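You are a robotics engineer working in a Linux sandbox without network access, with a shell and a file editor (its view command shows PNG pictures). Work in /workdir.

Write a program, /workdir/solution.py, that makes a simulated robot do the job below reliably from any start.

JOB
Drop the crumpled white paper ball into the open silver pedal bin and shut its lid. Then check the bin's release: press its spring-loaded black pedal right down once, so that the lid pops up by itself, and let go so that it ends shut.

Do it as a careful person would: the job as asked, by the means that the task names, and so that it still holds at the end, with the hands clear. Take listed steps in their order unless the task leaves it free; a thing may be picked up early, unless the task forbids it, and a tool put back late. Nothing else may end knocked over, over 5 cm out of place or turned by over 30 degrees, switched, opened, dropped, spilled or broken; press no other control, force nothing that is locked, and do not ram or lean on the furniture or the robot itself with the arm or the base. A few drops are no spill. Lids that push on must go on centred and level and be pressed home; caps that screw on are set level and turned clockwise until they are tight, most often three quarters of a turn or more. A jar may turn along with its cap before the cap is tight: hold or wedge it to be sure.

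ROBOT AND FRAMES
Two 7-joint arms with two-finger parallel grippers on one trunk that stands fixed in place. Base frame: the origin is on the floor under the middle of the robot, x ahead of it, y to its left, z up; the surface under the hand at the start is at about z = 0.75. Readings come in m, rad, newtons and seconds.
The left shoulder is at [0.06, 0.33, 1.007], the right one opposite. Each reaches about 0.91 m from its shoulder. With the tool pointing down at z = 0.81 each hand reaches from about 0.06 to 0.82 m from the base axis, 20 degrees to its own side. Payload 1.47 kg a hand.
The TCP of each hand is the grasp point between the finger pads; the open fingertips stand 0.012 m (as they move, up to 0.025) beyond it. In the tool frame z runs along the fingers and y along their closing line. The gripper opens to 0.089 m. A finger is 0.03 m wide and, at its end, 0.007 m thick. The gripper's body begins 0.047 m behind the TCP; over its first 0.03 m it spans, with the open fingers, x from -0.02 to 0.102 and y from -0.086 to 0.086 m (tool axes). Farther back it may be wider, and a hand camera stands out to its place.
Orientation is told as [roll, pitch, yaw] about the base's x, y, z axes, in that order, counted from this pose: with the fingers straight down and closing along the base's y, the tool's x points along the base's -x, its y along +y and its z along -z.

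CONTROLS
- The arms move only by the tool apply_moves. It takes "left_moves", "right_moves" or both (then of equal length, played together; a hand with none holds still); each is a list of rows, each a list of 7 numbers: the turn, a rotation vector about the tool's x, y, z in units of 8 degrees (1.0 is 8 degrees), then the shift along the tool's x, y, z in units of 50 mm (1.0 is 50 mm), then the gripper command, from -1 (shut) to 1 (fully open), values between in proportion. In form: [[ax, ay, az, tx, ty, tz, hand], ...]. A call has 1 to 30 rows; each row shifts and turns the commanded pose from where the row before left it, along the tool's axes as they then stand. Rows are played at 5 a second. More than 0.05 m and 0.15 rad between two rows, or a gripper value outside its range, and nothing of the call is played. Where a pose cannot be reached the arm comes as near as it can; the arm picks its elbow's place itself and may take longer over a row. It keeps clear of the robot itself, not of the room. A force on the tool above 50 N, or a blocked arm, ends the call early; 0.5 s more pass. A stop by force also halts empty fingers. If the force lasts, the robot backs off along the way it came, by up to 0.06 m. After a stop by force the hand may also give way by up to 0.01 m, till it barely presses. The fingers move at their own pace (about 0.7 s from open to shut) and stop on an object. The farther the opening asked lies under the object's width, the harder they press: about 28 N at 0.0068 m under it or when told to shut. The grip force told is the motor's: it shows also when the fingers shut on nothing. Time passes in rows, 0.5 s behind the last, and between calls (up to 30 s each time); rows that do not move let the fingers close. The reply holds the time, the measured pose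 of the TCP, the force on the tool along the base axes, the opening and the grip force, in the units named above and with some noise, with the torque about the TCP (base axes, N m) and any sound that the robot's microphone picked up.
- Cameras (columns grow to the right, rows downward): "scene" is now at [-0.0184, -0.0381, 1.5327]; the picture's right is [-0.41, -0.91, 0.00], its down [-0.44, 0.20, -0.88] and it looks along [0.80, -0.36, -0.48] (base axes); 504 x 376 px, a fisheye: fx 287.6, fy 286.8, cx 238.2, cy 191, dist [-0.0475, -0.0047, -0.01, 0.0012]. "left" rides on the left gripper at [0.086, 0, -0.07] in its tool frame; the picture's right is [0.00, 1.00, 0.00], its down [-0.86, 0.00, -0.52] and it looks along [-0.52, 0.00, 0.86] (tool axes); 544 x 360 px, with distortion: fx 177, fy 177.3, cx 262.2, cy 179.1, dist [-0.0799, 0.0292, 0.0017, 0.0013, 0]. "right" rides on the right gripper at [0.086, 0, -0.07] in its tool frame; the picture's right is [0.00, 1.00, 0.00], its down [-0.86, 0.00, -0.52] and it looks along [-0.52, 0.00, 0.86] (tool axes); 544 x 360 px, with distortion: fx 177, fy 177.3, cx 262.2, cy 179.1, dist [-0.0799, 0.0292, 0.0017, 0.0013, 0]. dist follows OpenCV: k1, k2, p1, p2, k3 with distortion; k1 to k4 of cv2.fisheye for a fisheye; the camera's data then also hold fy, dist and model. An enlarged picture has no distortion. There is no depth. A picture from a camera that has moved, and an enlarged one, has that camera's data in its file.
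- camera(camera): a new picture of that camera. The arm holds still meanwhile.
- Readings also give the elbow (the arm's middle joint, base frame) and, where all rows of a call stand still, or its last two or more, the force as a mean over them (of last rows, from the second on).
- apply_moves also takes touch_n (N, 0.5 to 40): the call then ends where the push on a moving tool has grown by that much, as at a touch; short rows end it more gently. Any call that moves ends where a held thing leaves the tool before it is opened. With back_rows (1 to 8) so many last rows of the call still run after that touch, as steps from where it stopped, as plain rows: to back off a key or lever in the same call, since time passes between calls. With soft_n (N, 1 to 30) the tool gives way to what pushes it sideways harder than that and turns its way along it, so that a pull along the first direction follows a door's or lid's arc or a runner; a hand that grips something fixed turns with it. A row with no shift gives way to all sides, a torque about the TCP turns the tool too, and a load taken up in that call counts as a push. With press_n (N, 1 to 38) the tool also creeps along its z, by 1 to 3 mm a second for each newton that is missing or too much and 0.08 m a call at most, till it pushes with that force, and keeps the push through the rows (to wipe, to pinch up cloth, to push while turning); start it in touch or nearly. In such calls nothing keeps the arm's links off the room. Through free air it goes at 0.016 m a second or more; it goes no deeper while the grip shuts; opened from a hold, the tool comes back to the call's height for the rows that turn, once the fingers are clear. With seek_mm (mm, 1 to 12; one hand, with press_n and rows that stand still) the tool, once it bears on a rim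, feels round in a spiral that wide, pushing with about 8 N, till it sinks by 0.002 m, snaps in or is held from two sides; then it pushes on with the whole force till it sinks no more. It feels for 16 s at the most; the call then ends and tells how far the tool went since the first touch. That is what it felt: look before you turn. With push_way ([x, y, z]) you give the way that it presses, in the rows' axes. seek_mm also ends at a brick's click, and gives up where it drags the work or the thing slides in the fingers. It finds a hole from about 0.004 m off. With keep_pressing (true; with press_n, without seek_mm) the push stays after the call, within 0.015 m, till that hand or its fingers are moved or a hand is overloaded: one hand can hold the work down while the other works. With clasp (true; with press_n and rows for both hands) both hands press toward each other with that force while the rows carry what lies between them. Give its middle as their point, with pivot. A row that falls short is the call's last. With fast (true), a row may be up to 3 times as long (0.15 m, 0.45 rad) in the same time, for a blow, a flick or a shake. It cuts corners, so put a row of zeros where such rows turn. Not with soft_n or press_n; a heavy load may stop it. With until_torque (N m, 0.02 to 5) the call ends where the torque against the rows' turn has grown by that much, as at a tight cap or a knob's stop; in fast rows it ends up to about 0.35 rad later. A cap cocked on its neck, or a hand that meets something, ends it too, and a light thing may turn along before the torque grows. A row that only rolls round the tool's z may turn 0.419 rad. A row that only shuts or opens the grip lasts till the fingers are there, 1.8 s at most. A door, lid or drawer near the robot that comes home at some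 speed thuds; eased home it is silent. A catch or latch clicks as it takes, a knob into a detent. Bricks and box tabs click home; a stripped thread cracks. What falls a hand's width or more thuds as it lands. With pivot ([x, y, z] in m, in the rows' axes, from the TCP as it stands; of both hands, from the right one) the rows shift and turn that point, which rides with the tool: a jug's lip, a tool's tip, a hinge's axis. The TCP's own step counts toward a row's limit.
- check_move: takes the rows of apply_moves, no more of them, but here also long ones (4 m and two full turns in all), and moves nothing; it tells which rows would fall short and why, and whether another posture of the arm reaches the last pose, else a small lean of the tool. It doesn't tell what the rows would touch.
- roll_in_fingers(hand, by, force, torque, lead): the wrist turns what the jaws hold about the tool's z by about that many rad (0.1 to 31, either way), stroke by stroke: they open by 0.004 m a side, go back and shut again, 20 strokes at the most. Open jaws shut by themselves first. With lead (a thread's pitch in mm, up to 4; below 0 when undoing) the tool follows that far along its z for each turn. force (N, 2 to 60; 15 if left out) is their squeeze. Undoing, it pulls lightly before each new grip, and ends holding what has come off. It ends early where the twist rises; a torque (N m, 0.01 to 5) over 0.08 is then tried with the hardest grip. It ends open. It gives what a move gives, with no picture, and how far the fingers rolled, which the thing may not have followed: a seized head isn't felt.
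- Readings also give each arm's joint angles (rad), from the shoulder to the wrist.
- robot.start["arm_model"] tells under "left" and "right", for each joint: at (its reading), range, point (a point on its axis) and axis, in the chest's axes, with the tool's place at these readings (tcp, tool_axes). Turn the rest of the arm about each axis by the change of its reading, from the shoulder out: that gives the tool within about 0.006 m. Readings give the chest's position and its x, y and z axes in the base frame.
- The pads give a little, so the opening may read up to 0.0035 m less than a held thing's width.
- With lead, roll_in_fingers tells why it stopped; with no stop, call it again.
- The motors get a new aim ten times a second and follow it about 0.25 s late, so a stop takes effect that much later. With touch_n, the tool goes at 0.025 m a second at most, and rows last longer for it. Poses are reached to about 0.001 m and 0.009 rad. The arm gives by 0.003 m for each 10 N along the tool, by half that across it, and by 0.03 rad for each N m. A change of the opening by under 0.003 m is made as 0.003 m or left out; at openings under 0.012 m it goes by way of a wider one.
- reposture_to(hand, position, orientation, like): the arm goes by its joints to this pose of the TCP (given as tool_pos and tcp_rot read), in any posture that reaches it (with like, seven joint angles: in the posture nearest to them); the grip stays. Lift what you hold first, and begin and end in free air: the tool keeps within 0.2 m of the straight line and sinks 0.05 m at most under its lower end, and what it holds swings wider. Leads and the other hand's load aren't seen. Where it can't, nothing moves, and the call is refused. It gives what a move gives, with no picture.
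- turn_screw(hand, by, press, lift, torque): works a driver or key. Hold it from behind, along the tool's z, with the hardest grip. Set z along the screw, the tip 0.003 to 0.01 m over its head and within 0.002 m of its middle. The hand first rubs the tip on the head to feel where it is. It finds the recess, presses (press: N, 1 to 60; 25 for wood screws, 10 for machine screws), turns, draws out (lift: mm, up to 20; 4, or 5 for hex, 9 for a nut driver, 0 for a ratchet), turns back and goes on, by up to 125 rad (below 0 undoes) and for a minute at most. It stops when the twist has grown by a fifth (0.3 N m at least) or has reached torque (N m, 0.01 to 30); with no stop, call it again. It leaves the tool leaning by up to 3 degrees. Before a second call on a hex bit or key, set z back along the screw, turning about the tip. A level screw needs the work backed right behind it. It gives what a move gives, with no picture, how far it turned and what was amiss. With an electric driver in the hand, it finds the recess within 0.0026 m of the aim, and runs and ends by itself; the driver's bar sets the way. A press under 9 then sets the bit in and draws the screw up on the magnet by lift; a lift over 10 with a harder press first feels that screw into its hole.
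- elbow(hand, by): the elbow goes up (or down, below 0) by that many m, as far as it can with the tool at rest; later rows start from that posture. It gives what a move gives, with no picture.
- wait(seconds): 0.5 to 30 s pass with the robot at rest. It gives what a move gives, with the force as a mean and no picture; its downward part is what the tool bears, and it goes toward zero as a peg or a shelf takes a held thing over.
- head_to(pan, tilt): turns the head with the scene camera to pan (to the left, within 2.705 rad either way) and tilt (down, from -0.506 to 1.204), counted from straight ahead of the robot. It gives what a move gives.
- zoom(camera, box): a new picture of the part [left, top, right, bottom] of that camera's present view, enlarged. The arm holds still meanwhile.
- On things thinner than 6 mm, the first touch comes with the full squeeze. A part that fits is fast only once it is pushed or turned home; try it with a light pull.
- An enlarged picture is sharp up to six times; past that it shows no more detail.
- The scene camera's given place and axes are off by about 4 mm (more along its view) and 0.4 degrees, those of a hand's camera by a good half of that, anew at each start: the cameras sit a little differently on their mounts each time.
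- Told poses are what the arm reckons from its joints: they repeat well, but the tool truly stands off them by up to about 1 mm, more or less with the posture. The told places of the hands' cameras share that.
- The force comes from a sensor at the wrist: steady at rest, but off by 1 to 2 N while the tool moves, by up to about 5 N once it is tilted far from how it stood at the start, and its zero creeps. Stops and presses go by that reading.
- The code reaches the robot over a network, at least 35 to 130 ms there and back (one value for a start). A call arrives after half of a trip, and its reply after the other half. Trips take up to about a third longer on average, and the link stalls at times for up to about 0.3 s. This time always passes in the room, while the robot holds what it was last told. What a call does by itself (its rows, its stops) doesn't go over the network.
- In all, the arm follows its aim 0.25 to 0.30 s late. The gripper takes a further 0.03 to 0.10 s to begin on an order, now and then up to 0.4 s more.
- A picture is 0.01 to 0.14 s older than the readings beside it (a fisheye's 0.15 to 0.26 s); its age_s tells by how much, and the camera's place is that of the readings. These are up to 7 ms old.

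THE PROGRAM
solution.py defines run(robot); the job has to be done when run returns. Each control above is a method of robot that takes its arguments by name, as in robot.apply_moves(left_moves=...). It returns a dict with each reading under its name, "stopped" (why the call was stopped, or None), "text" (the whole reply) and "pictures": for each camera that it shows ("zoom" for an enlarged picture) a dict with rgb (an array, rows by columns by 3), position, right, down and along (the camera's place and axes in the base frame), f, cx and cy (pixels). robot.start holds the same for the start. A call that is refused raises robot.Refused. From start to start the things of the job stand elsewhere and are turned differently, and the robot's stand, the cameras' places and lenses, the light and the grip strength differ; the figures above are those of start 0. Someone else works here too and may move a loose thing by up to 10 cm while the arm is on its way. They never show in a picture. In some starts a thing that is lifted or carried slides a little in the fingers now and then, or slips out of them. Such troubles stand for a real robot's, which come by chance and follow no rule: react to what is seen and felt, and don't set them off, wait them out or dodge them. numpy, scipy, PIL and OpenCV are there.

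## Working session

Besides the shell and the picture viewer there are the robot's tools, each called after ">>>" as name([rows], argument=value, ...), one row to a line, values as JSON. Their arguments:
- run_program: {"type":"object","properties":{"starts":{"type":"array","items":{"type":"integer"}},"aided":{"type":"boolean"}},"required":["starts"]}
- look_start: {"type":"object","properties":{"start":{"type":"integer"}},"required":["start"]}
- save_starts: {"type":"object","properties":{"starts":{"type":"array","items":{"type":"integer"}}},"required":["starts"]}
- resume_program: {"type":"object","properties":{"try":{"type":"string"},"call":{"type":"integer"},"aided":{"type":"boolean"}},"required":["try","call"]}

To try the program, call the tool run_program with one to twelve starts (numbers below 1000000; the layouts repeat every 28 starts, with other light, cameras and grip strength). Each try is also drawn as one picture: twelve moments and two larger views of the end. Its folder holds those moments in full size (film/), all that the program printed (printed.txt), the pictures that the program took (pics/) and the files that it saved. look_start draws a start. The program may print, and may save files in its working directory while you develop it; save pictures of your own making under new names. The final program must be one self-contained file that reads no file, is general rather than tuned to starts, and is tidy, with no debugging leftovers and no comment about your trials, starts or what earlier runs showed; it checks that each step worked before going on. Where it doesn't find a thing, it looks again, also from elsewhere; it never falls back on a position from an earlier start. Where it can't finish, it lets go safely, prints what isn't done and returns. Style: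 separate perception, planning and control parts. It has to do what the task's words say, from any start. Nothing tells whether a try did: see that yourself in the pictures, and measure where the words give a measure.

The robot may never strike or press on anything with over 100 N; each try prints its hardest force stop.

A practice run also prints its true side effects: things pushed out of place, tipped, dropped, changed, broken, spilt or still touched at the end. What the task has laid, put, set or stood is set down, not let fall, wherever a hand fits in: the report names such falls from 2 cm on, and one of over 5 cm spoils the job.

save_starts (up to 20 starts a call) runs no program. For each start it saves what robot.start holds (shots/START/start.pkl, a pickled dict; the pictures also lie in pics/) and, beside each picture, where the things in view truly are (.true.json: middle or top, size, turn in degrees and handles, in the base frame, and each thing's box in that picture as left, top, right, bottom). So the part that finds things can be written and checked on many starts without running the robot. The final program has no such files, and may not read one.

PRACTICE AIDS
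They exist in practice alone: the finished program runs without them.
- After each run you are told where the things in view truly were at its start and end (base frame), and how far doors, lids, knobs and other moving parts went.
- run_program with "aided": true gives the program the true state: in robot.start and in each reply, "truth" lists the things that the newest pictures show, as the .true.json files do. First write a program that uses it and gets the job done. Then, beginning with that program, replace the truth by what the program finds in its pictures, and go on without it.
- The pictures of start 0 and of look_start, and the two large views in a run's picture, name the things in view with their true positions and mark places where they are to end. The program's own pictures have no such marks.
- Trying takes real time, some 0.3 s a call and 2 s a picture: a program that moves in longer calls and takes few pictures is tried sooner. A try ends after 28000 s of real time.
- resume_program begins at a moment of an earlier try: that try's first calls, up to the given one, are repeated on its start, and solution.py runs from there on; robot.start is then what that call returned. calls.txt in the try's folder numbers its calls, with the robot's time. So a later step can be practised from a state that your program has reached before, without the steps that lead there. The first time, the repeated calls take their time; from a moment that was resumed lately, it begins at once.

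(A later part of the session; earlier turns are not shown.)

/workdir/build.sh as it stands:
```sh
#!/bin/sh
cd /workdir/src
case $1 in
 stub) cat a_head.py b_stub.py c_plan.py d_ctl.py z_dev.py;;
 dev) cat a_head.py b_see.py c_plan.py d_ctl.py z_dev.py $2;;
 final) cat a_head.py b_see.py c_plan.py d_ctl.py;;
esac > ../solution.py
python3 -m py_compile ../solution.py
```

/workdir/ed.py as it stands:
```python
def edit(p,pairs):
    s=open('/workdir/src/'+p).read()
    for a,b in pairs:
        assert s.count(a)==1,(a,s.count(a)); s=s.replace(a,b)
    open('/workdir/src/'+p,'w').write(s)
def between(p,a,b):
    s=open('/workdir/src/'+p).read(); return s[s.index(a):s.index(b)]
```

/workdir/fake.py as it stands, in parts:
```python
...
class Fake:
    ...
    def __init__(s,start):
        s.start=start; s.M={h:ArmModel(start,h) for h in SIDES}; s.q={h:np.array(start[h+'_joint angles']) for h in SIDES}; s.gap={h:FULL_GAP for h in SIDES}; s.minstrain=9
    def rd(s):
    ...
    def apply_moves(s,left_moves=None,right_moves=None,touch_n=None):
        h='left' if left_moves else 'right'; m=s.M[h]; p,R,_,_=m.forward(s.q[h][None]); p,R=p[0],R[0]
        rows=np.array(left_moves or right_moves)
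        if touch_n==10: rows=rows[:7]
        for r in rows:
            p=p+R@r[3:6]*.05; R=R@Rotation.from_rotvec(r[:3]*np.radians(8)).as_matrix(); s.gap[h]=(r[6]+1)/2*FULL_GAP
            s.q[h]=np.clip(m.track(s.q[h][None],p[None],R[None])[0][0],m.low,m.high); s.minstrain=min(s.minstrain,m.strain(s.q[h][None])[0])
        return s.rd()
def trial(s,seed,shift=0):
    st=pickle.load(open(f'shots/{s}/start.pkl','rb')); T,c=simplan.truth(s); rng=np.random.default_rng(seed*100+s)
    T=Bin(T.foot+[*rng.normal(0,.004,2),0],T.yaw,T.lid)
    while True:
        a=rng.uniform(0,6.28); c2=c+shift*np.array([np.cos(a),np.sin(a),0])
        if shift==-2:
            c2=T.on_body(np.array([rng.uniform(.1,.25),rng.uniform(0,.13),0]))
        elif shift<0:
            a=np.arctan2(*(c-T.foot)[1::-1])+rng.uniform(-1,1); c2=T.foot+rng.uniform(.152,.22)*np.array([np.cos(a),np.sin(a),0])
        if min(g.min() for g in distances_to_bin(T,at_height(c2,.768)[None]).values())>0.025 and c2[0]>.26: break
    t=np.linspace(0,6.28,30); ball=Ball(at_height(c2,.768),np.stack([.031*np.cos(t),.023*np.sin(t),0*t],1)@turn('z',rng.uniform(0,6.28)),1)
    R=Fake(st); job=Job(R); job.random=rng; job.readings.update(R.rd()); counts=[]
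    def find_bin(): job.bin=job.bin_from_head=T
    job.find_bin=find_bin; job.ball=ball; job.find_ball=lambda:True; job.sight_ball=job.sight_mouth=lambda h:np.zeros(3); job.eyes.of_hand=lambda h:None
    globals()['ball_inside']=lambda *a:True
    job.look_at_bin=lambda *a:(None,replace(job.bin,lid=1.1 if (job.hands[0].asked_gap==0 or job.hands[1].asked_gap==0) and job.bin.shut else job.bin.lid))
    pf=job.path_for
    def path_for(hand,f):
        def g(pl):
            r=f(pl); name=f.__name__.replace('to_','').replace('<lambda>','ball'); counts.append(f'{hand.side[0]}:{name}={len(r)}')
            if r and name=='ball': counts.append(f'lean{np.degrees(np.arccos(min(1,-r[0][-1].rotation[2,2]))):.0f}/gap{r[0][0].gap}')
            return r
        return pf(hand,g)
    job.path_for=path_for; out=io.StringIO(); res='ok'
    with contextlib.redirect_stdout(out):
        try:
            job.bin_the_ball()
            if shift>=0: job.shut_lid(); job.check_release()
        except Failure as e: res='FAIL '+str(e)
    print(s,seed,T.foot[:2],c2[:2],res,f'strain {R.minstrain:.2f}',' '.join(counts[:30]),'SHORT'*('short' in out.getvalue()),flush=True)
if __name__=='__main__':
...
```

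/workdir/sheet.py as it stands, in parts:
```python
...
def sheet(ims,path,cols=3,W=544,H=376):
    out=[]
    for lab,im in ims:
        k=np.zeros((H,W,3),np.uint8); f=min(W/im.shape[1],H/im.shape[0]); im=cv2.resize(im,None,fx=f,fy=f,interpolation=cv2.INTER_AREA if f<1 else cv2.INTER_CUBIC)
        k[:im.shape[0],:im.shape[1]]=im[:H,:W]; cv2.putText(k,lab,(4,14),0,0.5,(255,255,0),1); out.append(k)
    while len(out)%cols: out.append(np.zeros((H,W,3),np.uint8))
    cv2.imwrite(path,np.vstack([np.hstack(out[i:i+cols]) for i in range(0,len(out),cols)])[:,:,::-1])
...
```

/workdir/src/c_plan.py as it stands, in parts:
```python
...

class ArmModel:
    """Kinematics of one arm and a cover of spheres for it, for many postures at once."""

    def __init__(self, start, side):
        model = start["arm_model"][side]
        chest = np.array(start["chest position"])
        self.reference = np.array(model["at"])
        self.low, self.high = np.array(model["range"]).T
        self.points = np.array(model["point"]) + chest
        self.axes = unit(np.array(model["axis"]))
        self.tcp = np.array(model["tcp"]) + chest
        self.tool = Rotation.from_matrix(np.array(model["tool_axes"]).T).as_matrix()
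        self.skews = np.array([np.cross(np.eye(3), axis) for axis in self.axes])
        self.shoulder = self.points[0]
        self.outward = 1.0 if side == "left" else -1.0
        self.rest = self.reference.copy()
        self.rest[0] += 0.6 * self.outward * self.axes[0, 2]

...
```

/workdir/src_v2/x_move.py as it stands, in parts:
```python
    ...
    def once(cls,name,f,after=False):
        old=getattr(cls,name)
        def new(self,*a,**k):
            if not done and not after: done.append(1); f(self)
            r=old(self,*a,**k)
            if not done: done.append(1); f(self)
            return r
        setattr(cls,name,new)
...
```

```bash
cd /workdir && python3 - <<'E'
from ed import *
edit('c_plan.py',[
('''class ArmModel:
    """Kinematics of one arm and a cover of spheres for it, for many postures at once."""
''','''class ArmModel:
    """Kinematics of one arm and a cover of spheres for it, for many postures at once."""

    # The arm picks its elbow's place itself, so these shares of the joints' ranges are kept free.
    RESERVE = np.array([0.3, 0, 0.2, 0, 0, 0, 0])
'''),
('''np.array(model["range"]).T
''','''np.array(model["range"]).T + [self.RESERVE, -self.RESERVE]
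'''),
])
s=open('fake.py').read()
s=s.replace("s.minstrain=9","s.minstrain=9; s.q1=0").replace("s.minstrain=min(","s.q1=max(s.q1,abs(s.q[h][0])); s.minstrain=min(").replace("f'strain {R.minstrain:.2f}'","f'strain {R.minstrain:.2f} q1 {R.q1:.2f}'")
open('fake.py','w').write(s)
E
(python3 fake.py 'range(0,14)' 2 0 > /tmp/f1.txt & python3 fake.py 'range(14,28)' 2 0 > /tmp/f2.txt; wait); cat /tmp/f1.txt /tmp/f2.txt | sed 's/\[[^]]*\]//g; s/l:rest=[0-9]* //g; s/.gap0.089//' | cut -c1-150
```

```text
0 2   ok strain 0.09 q1 1.95 r:ball=126 lean8 r:drop=248 r:shut_lid=84 r:rest=573 l:pedal=155 
1 2   ok strain 0.20 q1 2.31 r:ball=345 lean0 r:drop=264 r:shut_lid=253 r:rest=1052 l:pedal=239 
2 2   ok strain 0.40 q1 2.14 r:ball=390 lean0 r:drop=270 r:shut_lid=193 r:rest=971 l:pedal=247 
3 2   ok strain 0.08 q1 2.32 r:ball=80 lean5 r:ball=48 lean6/gap0.089 r:drop=223 r:shut_lid=208 r:rest=676 l:pedal=239 
4 2   ok strain 0.26 q1 2.19 r:ball=285 lean0 r:drop=205 r:shut_lid=205 r:rest=832 l:pedal=218 
5 2   ok strain 0.28 q1 1.70 r:ball=409 lean0 r:drop=107 r:shut_lid=77 r:rest=831 l:pedal=164 
6 2   ok strain 0.30 q1 1.73 r:ball=379 lean0 r:drop=73 r:shut_lid=26 r:rest=913 l:pedal=178 
7 2   ok strain 0.15 q1 1.49 r:ball=323 lean0 r:drop=265 r:shut_lid=141 r:rest=1142 r:pedal=180 r:rest=275 
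8 2   ok strain 0.27 q1 2.33 r:ball=81 lean10 r:ball=69 lean3/gap0.089 r:drop=74 r:shut_lid=131 r:rest=674 l:pedal=245 
9 2   ok strain 0.28 q1 2.41 r:ball=433 lean0 r:drop=195 r:shut_lid=257 r:rest=663 l:pedal=199 
10 2   ok strain 0.35 q1 1.80 r:ball=398 lean0 r:drop=175 r:shut_lid=115 r:rest=1069 l:pedal=149 
11 2   ok strain 0.31 q1 1.85 r:ball=447 lean0 r:drop=209 r:shut_lid=163 r:rest=672 l:pedal=169 
12 2   ok strain 0.31 q1 1.76 r:ball=322 lean0 r:drop=87 r:shut_lid=88 r:rest=1045 l:pedal=180 
13 2   ok strain 0.34 q1 2.08 r:ball=329 lean0 r:drop=266 r:shut_lid=223 r:rest=961 l:pedal=240 
14 2   ok strain 0.27 q1 2.13 r:ball=321 lean0 r:drop=240 r:shut_lid=100 r:rest=1257 r:pedal=246 r:rest=306 
15 2   ok strain 0.28 q1 1.82 r:ball=52 lean5 r:drop=94 r:shut_lid=62 r:rest=784 l:pedal=165 
16 2   ok strain 0.08 q1 1.99 r:ball=62 lean16 r:drop=242 r:shut_lid=204 r:rest=509 l:pedal=196 
17 2   ok strain 0.26 q1 2.12 r:ball=446 lean0 r:drop=136 r:shut_lid=41 r:rest=423 l:pedal=95 
18 2   ok strain 0.32 q1 1.80 r:ball=433 lean0 r:drop=193 r:shut_lid=179 r:rest=1008 r:pedal=66 r:rest=183 
19 2   ok strain 0.30 q1 1.88 r:ball=372 lean0 r:drop=256 r:shut_lid=231 r:rest=582 l:pedal=144 
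20 2   ok strain 0.45 q1 2.00 r:ball=419 lean0 r:drop=155 r:shut_lid=81 r:rest=985 l:pedal=229 
21 2   ok strain 0.13 q1 2.01 r:ball=400 lean0 r:drop=136 r:shut_lid=67 r:rest=661 l:pedal=87 
22 2   ok strain 0.24 q1 2.22 r:ball=438 lean0 r:drop=135 r:shut_lid=87 r:rest=457 l:pedal=79 
23 2   ok strain 0.21 q1 1.88 r:ball=345 lean0 r:drop=254 r:shut_lid=208 r:rest=955 l:pedal=154 
24 2   ok strain 0.28 q1 2.05 r:ball=438 lean0 r:drop=193 r:shut_lid=78 r:rest=769 l:pedal=173 
25 2   ok strain 0.33 q1 2.16 r:ball=441 lean0 r:drop=189 r:shut_lid=117 r:rest=456 l:pedal=180 
26 2   ok strain 0.37 q1 1.70 r:ball=441 lean0 r:drop=121 r:shut_lid=48 r:rest=804 l:pedal=183 
27 2   ok strain 0.34 q1 2.25 r:ball=372 lean0 r:drop=252 r:shut_lid=151 r:rest=901 l:pedal=227 
```

```bash
cd /workdir && ./build.sh final && cp solution.py solution_v4.py && awk 'length>100' solution.py; python3 -c "
import numpy as np
r=np.random.default_rng(5); L=[int(28*r.integers(500,35000)+k) for k in list(range(24,28))+list(r.permutation(24))+[21,20,6,14,17,10,12,26]]
print(L[:12]);print(L[12:24]);print(L[24:])"
```

```text
[881156, 784585, 829526, 125803, 393054, 620699, 490263, 657219, 667669, 654366, 72723, 940481]
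[550705, 886807, 276232, 363238, 863732, 194546, 76024, 375192, 670083, 132086, 854517, 343448]
[233581, 539945, 878990, 867868, 856541, 310064, 31870, 765674, 697441, 758754, 15160, 50594]
```

>>> run_program(starts=[881156,784585,829526,125803,393054,620699,490263,657219,667669,654366,72723,940481], aided=false)

```text
start 881156: the program ran to its end; ended at 136 s after 73 calls; force stops 0; side effects: none; picture: runs/026_start881156/film.png
truly, at the start (base frame, m): paper ball middle [0.517, -0.151, 0.763], turned 99.0 degrees; pedal bin lid middle [0.713, 0.005, 1.224], turned to 94.0 degrees (shut 0.0, open 94.0); pedal middle [0.485, 0.196, 0.789], turned to -0.0 degrees (shut 0.0, open 6.0)
truly, at the end (base frame, m): paper ball middle [0.64, 0.138, 0.786], turned -58.0 degrees; pedal bin lid middle [0.599, 0.101, 1.113], turned to -0.0 degrees (shut 0.0, open 94.0); pedal middle [0.485, 0.196, 0.789], turned to -0.0 degrees (shut 0.0, open 6.0)
truly, parts that move: pedal bin lid turns from 0 (shut) to 94 (open) degrees: 94 at the start, -0 to 94 on the way, -0 at the end; pedal turns from 0 (shut) to 6 (open) degrees: -0 at the start, -0 to 6.4 on the way, -0 at the end
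Done: dropping the ball into the bin.
Done: shutting the lid.
Done: checking the pedal.

start 784585: the program ran to its end; ended at 134 s after 73 calls; force stops 0; side effects: none; picture: runs/026_start784585/film.png
truly, at the start (base frame, m): paper ball middle [0.463, -0.182, 0.763], turned 62.0 degrees; pedal bin lid middle [0.713, 0.005, 1.224], turned to 94.0 degrees (shut 0.0, open 94.0); pedal middle [0.485, 0.196, 0.789], turned to -0.0 degrees (shut 0.0, open 6.0)
truly, at the end (base frame, m): paper ball middle [0.556, 0.03, 0.787], turned -11.0 degrees; pedal bin lid middle [0.599, 0.101, 1.113], turned to -0.0 degrees (shut 0.0, open 94.0); pedal middle [0.485, 0.196, 0.789], turned to -0.0 degrees (shut 0.0, open 6.0)
truly, parts that move: pedal bin lid turns from 0 (shut) to 94 (open) degrees: 94 at the start, -0 to 94 on the way, -0 at the end; pedal turns from 0 (shut) to 6 (open) degrees: -0 at the start, -0 to 6.4 on the way, -0 at the end
Done: dropping the ball into the bin.
Done: shutting the lid.
Done: checking the pedal.

start 829526: the program ran to its end; ended at 133 s after 73 calls; force stops 0; side effects: none; picture: runs/026_start829526/film.png
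truly, at the start (base frame, m): paper ball middle [0.552, -0.082, 0.763], turned -37.0 degrees; pedal bin lid middle [0.763, 0.055, 1.224], turned to 94.0 degrees (shut 0.0, open 94.0); pedal middle [0.535, 0.246, 0.789], turned to -0.0 degrees (shut 0.0, open 6.0)
truly, at the end (base frame, m): paper ball middle [0.665, 0.236, 0.787], turned 146.0 degrees; pedal bin lid middle [0.649, 0.151, 1.113], turned to -0.0 degrees (shut 0.0, open 94.0); pedal middle [0.535, 0.246, 0.789], turned to -0.0 degrees (shut 0.0, open 6.0)
truly, parts that move: pedal bin lid turns from 0 (shut) to 94 (open) degrees: 94 at the start, -0 to 94 on the way, -0 at the end; pedal turns from 0 (shut) to 6 (open) degrees: -0 at the start, -0 to 6.4 on the way, -0 at the end
Done: dropping the ball into the bin.
Done: shutting the lid.
Done: checking the pedal.

start 125803: the program ran to its end; ended at 136 s after 73 calls; force stops 0; side effects: none; picture: runs/026_start125803/film.png
truly, at the start (base frame, m): paper ball middle [0.431, -0.36, 0.763], turned -65.0 degrees; pedal bin lid middle [0.663, -0.145, 1.224], turned to 94.0 degrees (shut 0.0, open 94.0); pedal middle [0.435, 0.046, 0.789], turned to -0.0 degrees (shut 0.0, open 6.0)
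truly, at the end (base frame, m): paper ball middle [0.554, -0.056, 0.787], turned -117.0 degrees; pedal bin lid middle [0.549, -0.049, 1.113], turned to -0.0 degrees (shut 0.0, open 94.0); pedal middle [0.435, 0.046, 0.789], turned to -0.0 degrees (shut 0.0, open 6.0)
truly, parts that move: pedal bin lid turns from 0 (shut) to 94 (open) degrees: 94 at the start, -0 to 94 on the way, -0 at the end; pedal turns from 0 (shut) to 6 (open) degrees: -0 at the start, -0 to 6.4 on the way, -0 at the end
Done: dropping the ball into the bin.
Done: shutting the lid.
Done: checking the pedal.

start 393054: the program ran to its end; ended at 133 s after 73 calls; force stops 0; side effects: none; picture: runs/026_start393054/film.png
truly, at the start (base frame, m): paper ball middle [0.493, -0.479, 0.763], turned -117.0 degrees; pedal bin lid middle [0.613, -0.195, 1.224], turned to 94.0 degrees (shut 0.0, open 94.0); pedal middle [0.385, -0.004, 0.789], turned to -0.0 degrees (shut 0.0, open 6.0)
truly, at the end (base frame, m): paper ball middle [0.488, -0.071, 0.787], turned -148.0 degrees; pedal bin lid middle [0.499, -0.099, 1.113], turned to -0.0 degrees (shut 0.0, open 94.0); pedal middle [0.385, -0.004, 0.789], turned to -0.0 degrees (shut 0.0, open 6.0)
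truly, parts that move: pedal bin lid turns from 0 (shut) to 94 (open) degrees: 94 at the start, -0 to 94 on the way, -0 at the end; pedal turns from 0 (shut) to 6 (open) degrees: -0 at the start, -0 to 6.4 on the way, -0 at the end
Done: dropping the ball into the bin.
Done: shutting the lid.
Done: checking the pedal.

start 620699: the program ran to its end; ended at 135 s after 73 calls; force stops 0; side effects: none; picture: runs/026_start620699/film.png
truly, at the start (base frame, m): paper ball middle [0.389, -0.277, 0.763], turned 26.0 degrees; pedal bin lid middle [0.663, -0.045, 1.224], turned to 94.0 degrees (shut 0.0, open 94.0); pedal middle [0.435, 0.146, 0.789], turned to -0.0 degrees (shut 0.0, open 6.0)
truly, at the end (base frame, m): paper ball middle [0.547, 0.072, 0.787], turned -123.0 degrees; pedal bin lid middle [0.549, 0.051, 1.113], turned to -0.0 degrees (shut 0.0, open 94.0); pedal middle [0.435, 0.146, 0.789], turned to -0.0 degrees (shut 0.0, open 6.0)
truly, parts that move: pedal bin lid turns from 0 (shut) to 94 (open) degrees: 94 at the start, -0 to 94 on the way, -0 at the end; pedal turns from 0 (shut) to 6 (open) degrees: -0 at the start, -0 to 6.4 on the way, -0 at the end
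Done: dropping the ball into the bin.
Done: shutting the lid.
Done: checking the pedal.

start 490263: the program ran to its end; ended at 138 s after 72 calls; force stops 0; side effects: none; picture: runs/026_start490263/film.png
truly, at the start (base frame, m): paper ball middle [0.426, -0.195, 0.763], turned 39.0 degrees; pedal bin lid middle [0.713, 0.005, 1.224], turned to 94.0 degrees (shut 0.0, open 94.0); pedal middle [0.485, 0.196, 0.789], turned to -0.0 degrees (shut 0.0, open 6.0)
truly, at the end (base frame, m): paper ball middle [0.59, 0.024, 0.787], turned -71.0 degrees; pedal bin lid middle [0.599, 0.101, 1.113], turned to -0.0 degrees (shut 0.0, open 94.0); pedal middle [0.485, 0.196, 0.789], turned to -0.0 degrees (shut 0.0, open 6.0)
truly, parts that move: pedal bin lid turns from 0 (shut) to 94 (open) degrees: 94 at the start, -0 to 94 on the way, -0 at the end; pedal turns from 0 (shut) to 6 (open) degrees: -0 at the start, -0 to 6.3 on the way, -0 at the end
Done: dropping the ball into the bin.
Done: shutting the lid.
Done: checking the pedal.

start 657219: the program ran to its end; ended at 146 s after 78 calls; force stops 0; side effects: none; picture: runs/026_start657219/film.png
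truly, at the start (base frame, m): paper ball middle [0.284, -0.179, 0.763], turned -105.0 degrees; pedal bin lid middle [0.663, -0.145, 1.224], turned to 94.0 degrees (shut 0.0, open 94.0); pedal middle [0.435, 0.046, 0.789], turned to -0.0 degrees (shut 0.0, open 6.0)
truly, at the end (base frame, m): paper ball middle [0.503, 0.011, 0.786], turned -169.0 degrees; pedal bin lid middle [0.549, -0.049, 1.113], turned to -0.0 degrees (shut 0.0, open 94.0); pedal middle [0.435, 0.046, 0.789], turned to -0.0 degrees (shut 0.0, open 6.0)
truly, parts that move: pedal bin lid turns from 0 (shut) to 94 (open) degrees: 94 at the start, -0 to 94 on the way, -0 at the end; pedal turns from 0 (shut) to 6 (open) degrees: -0 at the start, -0 to 6.4 on the way, -0 at the end
Done: dropping the ball into the bin.
Done: shutting the lid.
Done: checking the pedal.

start 667669: the program ran to its end; ended at 146 s after 78 calls; force stops 0; side effects: none; picture: runs/026_start667669/film.png
truly, at the start (base frame, m): paper ball middle [0.484, -0.387, 0.763], turned 0.0 degrees; pedal bin lid middle [0.613, -0.145, 1.224], turned to 94.0 degrees (shut 0.0, open 94.0); pedal middle [0.385, 0.046, 0.789], turned to -0.0 degrees (shut 0.0, open 6.0)
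truly, at the end (base frame, m): paper ball middle [0.514, 0.003, 0.787], turned 30.0 degrees; pedal bin lid middle [0.499, -0.049, 1.113], turned to -0.0 degrees (shut 0.0, open 94.0); pedal middle [0.385, 0.046, 0.789], turned to -0.0 degrees (shut 0.0, open 6.0)
truly, parts that move: pedal bin lid turns from 0 (shut) to 94 (open) degrees: 94 at the start, -0 to 94 on the way, -0 at the end; pedal turns from 0 (shut) to 6 (open) degrees: -0 at the start, -0 to 6.4 on the way, -0 at the end
Done: dropping the ball into the bin.
Done: shutting the lid.
Done: checking the pedal.

start 654366: the program ran to its end; ended at 145 s after 78 calls; force stops 0; side effects: none; picture: runs/026_start654366/film.png
truly, at the start (base frame, m): paper ball middle [0.687, -0.157, 0.763], turned -13.0 degrees; pedal bin lid middle [0.763, 0.055, 1.224], turned to 94.0 degrees (shut 0.0, open 94.0); pedal middle [0.535, 0.246, 0.789], turned to -0.0 degrees (shut 0.0, open 6.0)
truly, at the end (base frame, m): paper ball middle [0.556, 0.151, 0.795], turned -103.0 degrees; pedal bin lid middle [0.649, 0.151, 1.113], turned to -0.0 degrees (shut 0.0, open 94.0); pedal middle [0.535, 0.246, 0.789], turned to -0.0 degrees (shut 0.0, open 6.0)
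truly, parts that move: pedal bin lid turns from 0 (shut) to 94 (open) degrees: 94 at the start, -0 to 94 on the way, -0 at the end; pedal turns from 0 (shut) to 6 (open) degrees: -0 at the start, -0 to 6.3 on the way, -0 at the end
Done: dropping the ball into the bin.
Done: shutting the lid.
Done: checking the pedal.

start 72723: the program ran to its end; ended at 131 s after 73 calls; force stops 0; side effects: none; picture: runs/026_start72723/film.png
truly, at the start (base frame, m): paper ball middle [0.356, -0.222, 0.763], turned 20.0 degrees; pedal bin lid middle [0.713, -0.195, 1.224], turned to 94.0 degrees (shut 0.0, open 94.0); pedal middle [0.485, -0.004, 0.789], turned to -0.0 degrees (shut 0.0, open 6.0)
truly, at the end (base frame, m): paper ball middle [0.57, -0.131, 0.787], turned -97.0 degrees; pedal bin lid middle [0.599, -0.099, 1.113], turned to -0.0 degrees (shut 0.0, open 94.0); pedal middle [0.485, -0.003, 0.789], turned to -0.0 degrees (shut 0.0, open 6.0)
truly, parts that move: pedal bin lid turns from 0 (shut) to 94 (open) degrees: 94 at the start, -0 to 94 on the way, -0 at the end; pedal turns from 0 (shut) to 6 (open) degrees: -0 at the start, -0 to 6.4 on the way, -0 at the end
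Done: dropping the ball into the bin.
Done: shutting the lid.
Done: checking the pedal.

start 940481: the program ran to its end; ended at 145 s after 73 calls; force stops 0; side effects: none; picture: runs/026_start940481/film.png
truly, at the start (base frame, m): paper ball middle [0.536, -0.055, 0.763], turned 142.0 degrees; pedal bin lid middle [0.713, 0.105, 1.224], turned to 94.0 degrees (shut 0.0, open 94.0); pedal middle [0.485, 0.296, 0.789], turned to -0.0 degrees (shut 0.0, open 6.0)
truly, at the end (base frame, m): paper ball middle [0.586, 0.193, 0.795], turned -15.0 degrees; pedal bin lid middle [0.599, 0.201, 1.113], turned to -0.0 degrees (shut 0.0, open 94.0); pedal middle [0.485, 0.296, 0.789], turned to -0.0 degrees (shut 0.0, open 6.0)
truly, parts that move: pedal bin lid turns from 0 (shut) to 94 (open) degrees: 94 at the start, -0 to 94 on the way, -0 at the end; pedal turns from 0 (shut) to 6 (open) degrees: -0 at the start, -0 to 6.4 on the way, -0 at the end
Done: dropping the ball into the bin.
Done: shutting the lid.
Done: checking the pedal.
```

>>> run_program(starts=[550705,886807,276232,363238,863732,194546,76024,375192,670083,132086,854517,343448], aided=false)

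```text
start 550705: the program ran to its end; ended at 138 s after 73 calls; force stops 0; side effects: none; picture: runs/027_start550705/film.png
truly, at the start (base frame, m): paper ball middle [0.311, -0.116, 0.763], turned -11.0 degrees; pedal bin lid middle [0.663, -0.145, 1.224], turned to 94.0 degrees (shut 0.0, open 94.0); pedal middle [0.435, 0.046, 0.789], turned to -0.0 degrees (shut 0.0, open 6.0)
truly, at the end (base frame, m): paper ball middle [0.607, -0.001, 0.786], turned 16.0 degrees; pedal bin lid middle [0.549, -0.049, 1.113], turned to -0.0 degrees (shut 0.0, open 94.0); pedal middle [0.435, 0.046, 0.789], turned to -0.0 degrees (shut 0.0, open 6.0)
truly, parts that move: pedal bin lid turns from 0 (shut) to 94 (open) degrees: 94 at the start, -0 to 94 on the way, -0 at the end; pedal turns from 0 (shut) to 6 (open) degrees: -0 at the start, -0 to 6.4 on the way, -0 at the end
Done: dropping the ball into the bin.
Done: shutting the lid.
Done: checking the pedal.

start 886807: the program ran to its end; ended at 148 s after 78 calls; force stops 0; side effects: none; picture: runs/027_start886807/film.png
truly, at the start (base frame, m): paper ball middle [0.294, -0.049, 0.763], turned -115.0 degrees; pedal bin lid middle [0.663, -0.045, 1.224], turned to 94.0 degrees (shut 0.0, open 94.0); pedal middle [0.435, 0.146, 0.789], turned to -0.0 degrees (shut 0.0, open 6.0)
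truly, at the end (base frame, m): paper ball middle [0.481, 0.036, 0.787], turned -115.0 degrees; pedal bin lid middle [0.55, 0.051, 1.113], turned to -0.0 degrees (shut 0.0, open 94.0); pedal middle [0.436, 0.146, 0.789], turned to -0.0 degrees (shut 0.0, open 6.0)
truly, parts that move: pedal bin lid turns from 0 (shut) to 94 (open) degrees: 94 at the start, -0 to 94 on the way, -0 at the end; pedal turns from 0 (shut) to 6 (open) degrees: -0 at the start, -0 to 6.4 on the way, -0 at the end
Done: dropping the ball into the bin.
Done: shutting the lid.
Done: checking the pedal.

start 276232: the program ran to its end; ended at 146 s after 73 calls; force stops 0; side effects: none; picture: runs/027_start276232/film.png
truly, at the start (base frame, m): paper ball middle [0.647, -0.146, 0.763], turned -54.0 degrees; pedal bin lid middle [0.713, 0.005, 1.224], turned to 94.0 degrees (shut 0.0, open 94.0); pedal middle [0.485, 0.196, 0.789], turned to -0.0 degrees (shut 0.0, open 6.0)
truly, at the end (base frame, m): paper ball middle [0.68, 0.139, 0.786], turned -73.0 degrees; pedal bin lid middle [0.599, 0.101, 1.113], turned to -0.0 degrees (shut 0.0, open 94.0); pedal middle [0.485, 0.196, 0.789], turned to -0.0 degrees (shut 0.0, open 6.0)
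truly, parts that move: pedal bin lid turns from 0 (shut) to 94 (open) degrees: 94 at the start, -0 to 94 on the way, -0 at the end; pedal turns from 0 (shut) to 6 (open) degrees: -0 at the start, -0 to 6.3 on the way, -0 at the end
Done: dropping the ball into the bin.
Done: shutting the lid.
Done: checking the pedal.

start 363238: the program ran to its end; ended at 136 s after 73 calls; force stops 0; side effects: none; picture: runs/027_start363238/film.png
truly, at the start (base frame, m): paper ball middle [0.598, -0.156, 0.763], turned 127.0 degrees; pedal bin lid middle [0.663, 0.055, 1.224], turned to 94.0 degrees (shut 0.0, open 94.0); pedal middle [0.435, 0.246, 0.789], turned to -0.0 degrees (shut 0.0, open 6.0)
truly, at the end (base frame, m): paper ball middle [0.576, 0.081, 0.786], turned -68.0 degrees; pedal bin lid middle [0.549, 0.151, 1.113], turned to -0.0 degrees (shut 0.0, open 94.0); pedal middle [0.435, 0.246, 0.789], turned to -0.0 degrees (shut 0.0, open 6.0)
truly, parts that move: pedal bin lid turns from 0 (shut) to 94 (open) degrees: 94 at the start, -0 to 94 on the way, -0 at the end; pedal turns from 0 (shut) to 6 (open) degrees: -0 at the start, -0 to 6.4 on the way, -0 at the end
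Done: dropping the ball into the bin.
Done: shutting the lid.
Done: checking the pedal.

start 863732: the program ran to its end; ended at 142 s after 73 calls; force stops 0; side effects: none; picture: runs/027_start863732/film.png
truly, at the start (base frame, m): paper ball middle [0.282, -0.224, 0.763], turned 35.0 degrees; pedal bin lid middle [0.663, -0.095, 1.224], turned to 94.0 degrees (shut 0.0, open 94.0); pedal middle [0.435, 0.096, 0.789], turned to -0.0 degrees (shut 0.0, open 6.0)
truly, at the end (base frame, m): paper ball middle [0.542, -0.029, 0.787], turned -87.0 degrees; pedal bin lid middle [0.549, 0.001, 1.113], turned to -0.0 degrees (shut 0.0, open 94.0); pedal middle [0.435, 0.096, 0.789], turned to -0.0 degrees (shut 0.0, open 6.0)
truly, parts that move: pedal bin lid turns from 0 (shut) to 94 (open) degrees: 94 at the start, -0 to 94 on the way, -0 at the end; pedal turns from 0 (shut) to 6 (open) degrees: -0 at the start, -0 to 6.3 on the way, -0 at the end
Done: dropping the ball into the bin.
Done: shutting the lid.
Done: checking the pedal.

start 194546: the program ran to its end; ended at 139 s after 73 calls; force stops 0; side effects: none; picture: runs/027_start194546/film.png
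truly, at the start (base frame, m): paper ball middle [0.444, -0.303, 0.763], turned 153.0 degrees; pedal bin lid middle [0.713, -0.095, 1.224], turned to 94.0 degrees (shut 0.0, open 94.0); pedal middle [0.485, 0.096, 0.789], turned to -0.0 degrees (shut 0.0, open 6.0)
truly, at the end (base frame, m): paper ball middle [0.576, 0.089, 0.795], turned -111.0 degrees; pedal bin lid middle [0.599, 0.001, 1.113], turned to -0.0 degrees (shut 0.0, open 94.0); pedal middle [0.485, 0.096, 0.789], turned to -0.0 degrees (shut 0.0, open 6.0)
truly, parts that move: pedal bin lid turns from 0 (shut) to 94 (open) degrees: 94 at the start, -0 to 94 on the way, -0 at the end; pedal turns from 0 (shut) to 6 (open) degrees: -0 at the start, -0 to 6.4 on the way, -0 at the end
Done: dropping the ball into the bin.
Done: shutting the lid.
Done: checking the pedal.

start 76024: the program ran to its end; ended at 147 s after 78 calls; force stops 0; side effects: none; picture: runs/027_start76024/film.png
truly, at the start (base frame, m): paper ball middle [0.522, -0.283, 0.763], turned -102.0 degrees; pedal bin lid middle [0.663, -0.145, 1.224], turned to 94.0 degrees (shut 0.0, open 94.0); pedal middle [0.435, 0.046, 0.789], turned to -0.0 degrees (shut 0.0, open 6.0)
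truly, at the end (base frame, m): paper ball middle [0.529, -0.136, 0.795], turned -23.0 degrees; pedal bin lid middle [0.549, -0.049, 1.113], turned to -0.0 degrees (shut 0.0, open 94.0); pedal middle [0.435, 0.046, 0.789], turned to -0.0 degrees (shut 0.0, open 6.0)
truly, parts that move: pedal bin lid turns from 0 (shut) to 94 (open) degrees: 94 at the start, -0 to 94 on the way, -0 at the end; pedal turns from 0 (shut) to 6 (open) degrees: -0 at the start, -0 to 6.4 on the way, -0 at the end
Done: dropping the ball into the bin.
Done: shutting the lid.
Done: checking the pedal.

start 375192: the program ran to its end; ended at 157 s after 78 calls; force stops 0; side effects: none; picture: runs/027_start375192/film.png
truly, at the start (base frame, m): paper ball middle [0.611, -0.223, 0.763], turned -99.0 degrees; pedal bin lid middle [0.763, -0.045, 1.224], turned to 94.0 degrees (shut 0.0, open 94.0); pedal middle [0.535, 0.146, 0.789], turned to -0.0 degrees (shut 0.0, open 6.0)
truly, at the end (base frame, m): paper ball middle [0.594, 0.027, 0.786], turned 165.0 degrees; pedal bin lid middle [0.649, 0.051, 1.113], turned to -0.0 degrees (shut 0.0, open 94.0); pedal middle [0.535, 0.146, 0.789], turned to -0.0 degrees (shut 0.0, open 6.0)
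truly, parts that move: pedal bin lid turns from 0 (shut) to 94 (open) degrees: 94 at the start, -0 to 94 on the way, -0 at the end; pedal turns from 0 (shut) to 6 (open) degrees: -0 at the start, -0 to 6.4 on the way, -0 at the end
Done: dropping the ball into the bin.
Done: shutting the lid.
Done: checking the pedal.

start 670083: the program ran to its end; ended at 140 s after 74 calls; force stops 0; side effects: none; picture: runs/027_start670083/film.png
truly, at the start (base frame, m): paper ball middle [0.66, -0.122, 0.763], turned -78.0 degrees; pedal bin lid middle [0.713, 0.005, 1.224], turned to 94.0 degrees (shut 0.0, open 94.0); pedal middle [0.485, 0.196, 0.789], turned to -0.0 degrees (shut 0.0, open 6.0)
truly, at the end (base frame, m): pedal bin lid middle [0.599, 0.101, 1.113], turned to -0.0 degrees (shut 0.0, open 94.0); pedal middle [0.485, 0.196, 0.789], turned to -0.0 degrees (shut 0.0, open 6.0)
truly, parts that move: pedal bin lid turns from 0 (shut) to 94 (open) degrees: 94 at the start, -0 to 94 on the way, -0 at the end; pedal turns from 0 (shut) to 6 (open) degrees: -0 at the start, -0 to 6.4 on the way, -0 at the end
Done: dropping the ball into the bin.
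Done: shutting the lid.
Done: checking the pedal.

start 132086: the program ran to its end; ended at 153 s after 77 calls; force stops 0; side effects: none; picture: runs/027_start132086/film.png
truly, at the start (base frame, m): paper ball middle [0.593, -0.232, 0.763], turned -7.0 degrees; pedal bin lid middle [0.713, 0.005, 1.224], turned to 94.0 degrees (shut 0.0, open 94.0); pedal middle [0.485, 0.196, 0.789], turned to -0.0 degrees (shut 0.0, open 6.0)
truly, at the end (base frame, m): paper ball middle [0.572, 0.152, 0.795], turned -167.0 degrees; pedal bin lid middle [0.599, 0.101, 1.113], turned to -0.0 degrees (shut 0.0, open 94.0); pedal middle [0.485, 0.196, 0.789], turned to -0.0 degrees (shut 0.0, open 6.0)
truly, parts that move: pedal bin lid turns from 0 (shut) to 94 (open) degrees: 94 at the start, -0 to 94 on the way, -0 at the end; pedal turns from 0 (shut) to 6 (open) degrees: -0 at the start, -0 to 6.3 on the way, -0 at the end
Done: dropping the ball into the bin.
Done: shutting the lid.
Done: checking the pedal.

start 854517: the program ran to its end; ended at 143 s after 77 calls; force stops 0; side effects: none; picture: runs/027_start854517/film.png
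truly, at the start (base frame, m): paper ball middle [0.383, -0.102, 0.763], turned -93.0 degrees; pedal bin lid middle [0.713, -0.095, 1.224], turned to 94.0 degrees (shut 0.0, open 94.0); pedal middle [0.485, 0.096, 0.789], turned to -0.0 degrees (shut 0.0, open 6.0)
truly, at the end (base frame, m): paper ball middle [0.669, -0.002, 0.795], turned -158.0 degrees; pedal bin lid middle [0.599, 0.001, 1.113], turned to -0.0 degrees (shut 0.0, open 94.0); pedal middle [0.485, 0.096, 0.789], turned to -0.0 degrees (shut 0.0, open 6.0)
truly, parts that move: pedal bin lid turns from 0 (shut) to 94 (open) degrees: 94 at the start, -0 to 94 on the way, -0 at the end; pedal turns from 0 (shut) to 6 (open) degrees: -0 at the start, -0 to 6.3 on the way, -0 at the end
Done: dropping the ball into the bin.
Done: shutting the lid.
Done: checking the pedal.

start 343448: the program ran to its end; ended at 138 s after 73 calls; force stops 0; side effects: none; picture: runs/027_start343448/film.png
truly, at the start (base frame, m): paper ball middle [0.323, -0.224, 0.763], turned 39.0 degrees; pedal bin lid middle [0.713, 0.005, 1.224], turned to 94.0 degrees (shut 0.0, open 94.0); pedal middle [0.485, 0.196, 0.789], turned to -0.0 degrees (shut 0.0, open 6.0)
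truly, at the end (base frame, m): paper ball middle [0.657, 0.135, 0.795], turned -115.0 degrees; pedal bin lid middle [0.599, 0.101, 1.113], turned to -0.0 degrees (shut 0.0, open 94.0); pedal middle [0.485, 0.196, 0.789], turned to -0.0 degrees (shut 0.0, open 6.0)
truly, parts that move: pedal bin lid turns from 0 (shut) to 94 (open) degrees: 94 at the start, -0 to 94 on the way, -0 at the end; pedal turns from 0 (shut) to 6 (open) degrees: -0 at the start, -0 to 6.4 on the way, -0 at the end
Done: dropping the ball into the bin.
Done: shutting the lid.
Done: checking the pedal.
```

>>> run_program(starts=[233581,539945,878990,867868,856541,310064,31870,765674,697441,758754,15160,50594], aided=false)

```text
start 233581: the program ran to its end; ended at 218 s after 107 calls; force stops 0; side effects: none; picture: runs/028_start233581/film.png
truly, at the start (base frame, m): paper ball middle [0.672, -0.172, 0.763], turned 64.0 degrees; pedal bin lid middle [0.713, 0.005, 1.224], turned to 94.0 degrees (shut 0.0, open 94.0); pedal middle [0.485, 0.196, 0.789], turned to -0.0 degrees (shut 0.0, open 6.0)
truly, at the end (base frame, m): pedal bin lid middle [0.599, 0.101, 1.113], turned to -0.0 degrees (shut 0.0, open 94.0); pedal middle [0.485, 0.196, 0.789], turned to -0.0 degrees (shut 0.0, open 6.0)
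truly, parts that move: pedal bin lid turns from 0 (shut) to 94 (open) degrees: 94 at the start, -0 to 94 on the way, -0 at the end; pedal turns from 0 (shut) to 6 (open) degrees: -0 at the start, -0 to 6.3 on the way, -0 at the end
Setback: the ball is not seen in the bin.
The ball was let go over the opening, and it is nowhere on the table.
Done: dropping the ball into the bin.
Done: shutting the lid.
Done: checking the pedal.

start 539945: the program ran to its end; ended at 141 s after 78 calls; force stops 0; side effects: none; picture: runs/028_start539945/film.png
truly, at the start (base frame, m): paper ball middle [0.62, -0.172, 0.763], turned -104.0 degrees; pedal bin lid middle [0.663, 0.055, 1.224], turned to 94.0 degrees (shut 0.0, open 94.0); pedal middle [0.435, 0.246, 0.789], turned to -0.0 degrees (shut 0.0, open 6.0)
truly, at the end (base frame, m): paper ball middle [0.557, 0.16, 0.787], turned -92.0 degrees; pedal bin lid middle [0.549, 0.151, 1.113], turned to -0.0 degrees (shut 0.0, open 94.0); pedal middle [0.435, 0.246, 0.789], turned to -0.0 degrees (shut 0.0, open 6.0)
truly, parts that move: pedal bin lid turns from 0 (shut) to 94 (open) degrees: 94 at the start, -0 to 94 on the way, -0 at the end; pedal turns from 0 (shut) to 6 (open) degrees: -0 at the start, -0 to 6.4 on the way, -0 at the end
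Done: dropping the ball into the bin.
Done: shutting the lid.
Done: checking the pedal.

start 878990: the program ran to its end; ended at 142 s after 78 calls; force stops 0; side effects: none; picture: runs/028_start878990/film.png
truly, at the start (base frame, m): paper ball middle [0.389, -0.258, 0.763], turned 33.0 degrees; pedal bin lid middle [0.763, -0.245, 1.224], turned to 94.0 degrees (shut 0.0, open 94.0); pedal middle [0.535, -0.054, 0.789], turned to -0.0 degrees (shut 0.0, open 6.0)
truly, at the end (base frame, m): paper ball middle [0.591, -0.217, 0.786], turned 125.0 degrees; pedal bin lid middle [0.649, -0.149, 1.113], turned to -0.0 degrees (shut 0.0, open 94.0); pedal middle [0.535, -0.053, 0.789], turned to -0.0 degrees (shut 0.0, open 6.0)
truly, parts that move: pedal bin lid turns from 0 (shut) to 94 (open) degrees: 94 at the start, -0 to 94 on the way, -0 at the end; pedal turns from 0 (shut) to 6 (open) degrees: -0 at the start, -0 to 6.4 on the way, -0 at the end
Done: dropping the ball into the bin.
Done: shutting the lid.
Done: checking the pedal.

start 867868: the program ran to its end; ended at 143 s after 78 calls; force stops 0; side effects: none; picture: runs/028_start867868/film.png
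truly, at the start (base frame, m): paper ball middle [0.711, -0.281, 0.763], turned -7.0 degrees; pedal bin lid middle [0.763, -0.145, 1.224], turned to 94.0 degrees (shut 0.0, open 94.0); pedal middle [0.535, 0.046, 0.789], turned to -0.0 degrees (shut 0.0, open 6.0)
truly, at the end (base frame, m): pedal bin lid middle [0.649, -0.049, 1.113], turned to -0.0 degrees (shut 0.0, open 94.0); pedal middle [0.535, 0.046, 0.789], turned to -0.0 degrees (shut 0.0, open 6.0)
truly, parts that move: pedal bin lid turns from 0 (shut) to 94 (open) degrees: 94 at the start, -0 to 94 on the way, -0 at the end; pedal turns from 0 (shut) to 6 (open) degrees: -0 at the start, -0 to 6.3 on the way, -0 at the end
Done: dropping the ball into the bin.
Done: shutting the lid.
Done: checking the pedal.

start 856541: the program ran to its end; ended at 144 s after 78 calls; force stops 0; side effects: none; picture: runs/028_start856541/film.png
truly, at the start (base frame, m): paper ball middle [0.62, -0.172, 0.763], turned -104.0 degrees; pedal bin lid middle [0.663, 0.055, 1.224], turned to 94.0 degrees (shut 0.0, open 94.0); pedal middle [0.435, 0.246, 0.789], turned to -0.0 degrees (shut 0.0, open 6.0)
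truly, at the end (base frame, m): paper ball middle [0.578, 0.172, 0.787], turned -83.0 degrees; pedal bin lid middle [0.549, 0.151, 1.113], turned to -0.0 degrees (shut 0.0, open 94.0); pedal middle [0.435, 0.246, 0.789], turned to -0.0 degrees (shut 0.0, open 6.0)
truly, parts that move: pedal bin lid turns from 0 (shut) to 94 (open) degrees: 94 at the start, -0 to 94 on the way, -0 at the end; pedal turns from 0 (shut) to 6 (open) degrees: -0 at the start, -0 to 6.4 on the way, -0 at the end
Done: dropping the ball into the bin.
Done: shutting the lid.
Done: checking the pedal.

start 310064: the program ran to its end; ended at 154 s after 77 calls; force stops 0; side effects: none; picture: runs/028_start310064/film.png
truly, at the start (base frame, m): paper ball middle [0.611, -0.223, 0.763], turned -99.0 degrees; pedal bin lid middle [0.763, -0.045, 1.224], turned to 94.0 degrees (shut 0.0, open 94.0); pedal middle [0.535, 0.146, 0.789], turned to -0.0 degrees (shut 0.0, open 6.0)
truly, at the end (base frame, m): paper ball middle [0.59, 0.086, 0.786], turned 143.0 degrees; pedal bin lid middle [0.649, 0.051, 1.113], turned to -0.0 degrees (shut 0.0, open 94.0); pedal middle [0.535, 0.146, 0.789], turned to -0.0 degrees (shut 0.0, open 6.0)
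truly, parts that move: pedal bin lid turns from 0 (shut) to 94 (open) degrees: 94 at the start, -0 to 94 on the way, -0 at the end; pedal turns from 0 (shut) to 6 (open) degrees: -0 at the start, -0 to 6.4 on the way, -0 at the end
Done: dropping the ball into the bin.
Done: shutting the lid.
Done: checking the pedal.

start 31870: the program ran to its end; ended at 142 s after 78 calls; force stops 0; side effects: none; picture: runs/028_start31870/film.png
truly, at the start (base frame, m): paper ball middle [0.687, -0.157, 0.763], turned -13.0 degrees; pedal bin lid middle [0.763, 0.055, 1.224], turned to 94.0 degrees (shut 0.0, open 94.0); pedal middle [0.535, 0.246, 0.789], turned to -0.0 degrees (shut 0.0, open 6.0)
truly, at the end (base frame, m): paper ball middle [0.732, 0.165, 0.787], turned 101.0 degrees; pedal bin lid middle [0.649, 0.151, 1.113], turned to -0.0 degrees (shut 0.0, open 94.0); pedal middle [0.535, 0.246, 0.789], turned to -0.0 degrees (shut 0.0, open 6.0)
truly, parts that move: pedal bin lid turns from 0 (shut) to 94 (open) degrees: 94 at the start, -0 to 94 on the way, -0 at the end; pedal turns from 0 (shut) to 6 (open) degrees: -0 at the start, -0 to 6.3 on the way, -0 at the end
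Done: dropping the ball into the bin.
Done: shutting the lid.
Done: checking the pedal.

start 765674: the program ran to its end; ended at 142 s after 73 calls; force stops 0; side effects: none; picture: runs/028_start765674/film.png
truly, at the start (base frame, m): paper ball middle [0.389, -0.258, 0.763], turned 33.0 degrees; pedal bin lid middle [0.763, -0.245, 1.224], turned to 94.0 degrees (shut 0.0, open 94.0); pedal middle [0.535, -0.054, 0.789], turned to -0.0 degrees (shut 0.0, open 6.0)
truly, at the end (base frame, m): paper ball middle [0.652, -0.077, 0.795], turned 77.0 degrees; pedal bin lid middle [0.649, -0.149, 1.113], turned to -0.0 degrees (shut 0.0, open 94.0); pedal middle [0.535, -0.053, 0.789], turned to -0.0 degrees (shut 0.0, open 6.0)
truly, parts that move: pedal bin lid turns from 0 (shut) to 94 (open) degrees: 94 at the start, -0 to 94 on the way, -0 at the end; pedal turns from 0 (shut) to 6 (open) degrees: -0 at the start, -0 to 6.4 on the way, -0 at the end
Done: dropping the ball into the bin.
Done: shutting the lid.
Done: checking the pedal.

start 697441: the program ran to its end; ended at 137 s after 73 calls; force stops 0; side effects: none; picture: runs/028_start697441/film.png
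truly, at the start (base frame, m): paper ball middle [0.536, -0.055, 0.763], turned 142.0 degrees; pedal bin lid middle [0.713, 0.105, 1.224], turned to 94.0 degrees (shut 0.0, open 94.0); pedal middle [0.485, 0.296, 0.789], turned to -0.0 degrees (shut 0.0, open 6.0)
truly, at the end (base frame, m): paper ball middle [0.663, 0.204, 0.786], turned -28.0 degrees; pedal bin lid middle [0.599, 0.201, 1.113], turned to -0.0 degrees (shut 0.0, open 94.0); pedal middle [0.485, 0.296, 0.789], turned to -0.0 degrees (shut 0.0, open 6.0)
truly, parts that move: pedal bin lid turns from 0 (shut) to 94 (open) degrees: 94 at the start, -0 to 94 on the way, -0 at the end; pedal turns from 0 (shut) to 6 (open) degrees: -0 at the start, -0 to 6.4 on the way, -0 at the end
Done: dropping the ball into the bin.
Done: shutting the lid.
Done: checking the pedal.

start 758754: the program ran to its end; ended at 139 s after 73 calls; force stops 0; side effects: none; picture: runs/028_start758754/film.png
truly, at the start (base frame, m): paper ball middle [0.593, -0.232, 0.763], turned -7.0 degrees; pedal bin lid middle [0.713, 0.005, 1.224], turned to 94.0 degrees (shut 0.0, open 94.0); pedal middle [0.485, 0.196, 0.789], turned to -0.0 degrees (shut 0.0, open 6.0)
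truly, at the end (base frame, m): paper ball middle [0.592, 0.181, 0.787], turned 113.0 degrees; pedal bin lid middle [0.599, 0.101, 1.113], turned to -0.0 degrees (shut 0.0, open 94.0); pedal middle [0.485, 0.196, 0.789], turned to -0.0 degrees (shut 0.0, open 6.0)
truly, parts that move: pedal bin lid turns from 0 (shut) to 94 (open) degrees: 94 at the start, -0 to 94 on the way, -0 at the end; pedal turns from 0 (shut) to 6 (open) degrees: -0 at the start, -0 to 6.4 on the way, -0 at the end
Done: dropping the ball into the bin.
Done: shutting the lid.
Done: checking the pedal.

start 15160: the program ran to its end; ended at 137 s after 73 calls; force stops 0; side effects: none; picture: runs/028_start15160/film.png
truly, at the start (base frame, m): paper ball middle [0.647, -0.146, 0.763], turned -54.0 degrees; pedal bin lid middle [0.713, 0.005, 1.224], turned to 94.0 degrees (shut 0.0, open 94.0); pedal middle [0.485, 0.196, 0.789], turned to -0.0 degrees (shut 0.0, open 6.0)
truly, at the end (base frame, m): paper ball middle [0.618, 0.131, 0.787], turned -56.0 degrees; pedal bin lid middle [0.599, 0.101, 1.113], turned to -0.0 degrees (shut 0.0, open 94.0); pedal middle [0.485, 0.196, 0.789], turned to -0.0 degrees (shut 0.0, open 6.0)
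truly, parts that move: pedal bin lid turns from 0 (shut) to 94 (open) degrees: 94 at the start, -0 to 94 on the way, -0 at the end; pedal turns from 0 (shut) to 6 (open) degrees: -0 at the start, -0 to 6.3 on the way, -0 at the end
Done: dropping the ball into the bin.
Done: shutting the lid.
Done: checking the pedal.

start 50594: the program ran to its end; ended at 136 s after 73 calls; force stops 0; side effects: none; picture: runs/028_start50594/film.png
truly, at the start (base frame, m): paper ball middle [0.552, -0.082, 0.763], turned -37.0 degrees; pedal bin lid middle [0.763, 0.055, 1.224], turned to 94.0 degrees (shut 0.0, open 94.0); pedal middle [0.535, 0.246, 0.789], turned to -0.0 degrees (shut 0.0, open 6.0)
truly, at the end (base frame, m): paper ball middle [0.708, 0.09, 0.786], turned 144.0 degrees; pedal bin lid middle [0.649, 0.151, 1.113], turned to -0.0 degrees (shut 0.0, open 94.0); pedal middle [0.535, 0.246, 0.789], turned to -0.0 degrees (shut 0.0, open 6.0)
truly, parts that move: pedal bin lid turns from 0 (shut) to 94 (open) degrees: 94 at the start, -0 to 94 on the way, -0 at the end; pedal turns from 0 (shut) to 6 (open) degrees: -0 at the start, -0 to 6.3 on the way, -0 at the end
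Done: dropping the ball into the bin.
Done: shutting the lid.
Done: checking the pedal.
```

```bash
cd /workdir && python3 - <<'E'
import glob,cv2,sheet
ims=[]
for r in ('027_start670083','028_start867868'):
    f=sorted(glob.glob(f'runs/{r}/pics/*_right.png'))[-1]; ims.append((f[9:],cv2.imread(f)[:,:,::-1]))
for f in sorted(glob.glob('runs/028_start233581/pics/*.png')):
    n=int(f.split('/')[-1][:3])
    if 34<n and ('right' in f or 'left' in f): ims.append((f[-14:],cv2.imread(f)[:,:,::-1]))
print([a for a,_ in ims])
sheet.sheet(ims,'v/a.png',cols=3,W=544,H=360)
E
```

```text
['start670083/pics/041_right.png', 'start867868/pics/044_right.png', '/037_right.png', '/040_right.png', '/046_right.png', 's/047_left.png', '/057_right.png', '/061_right.png', '/065_right.png', 's/069_left.png', 's/074_left.png', 's/078_left.png']
```

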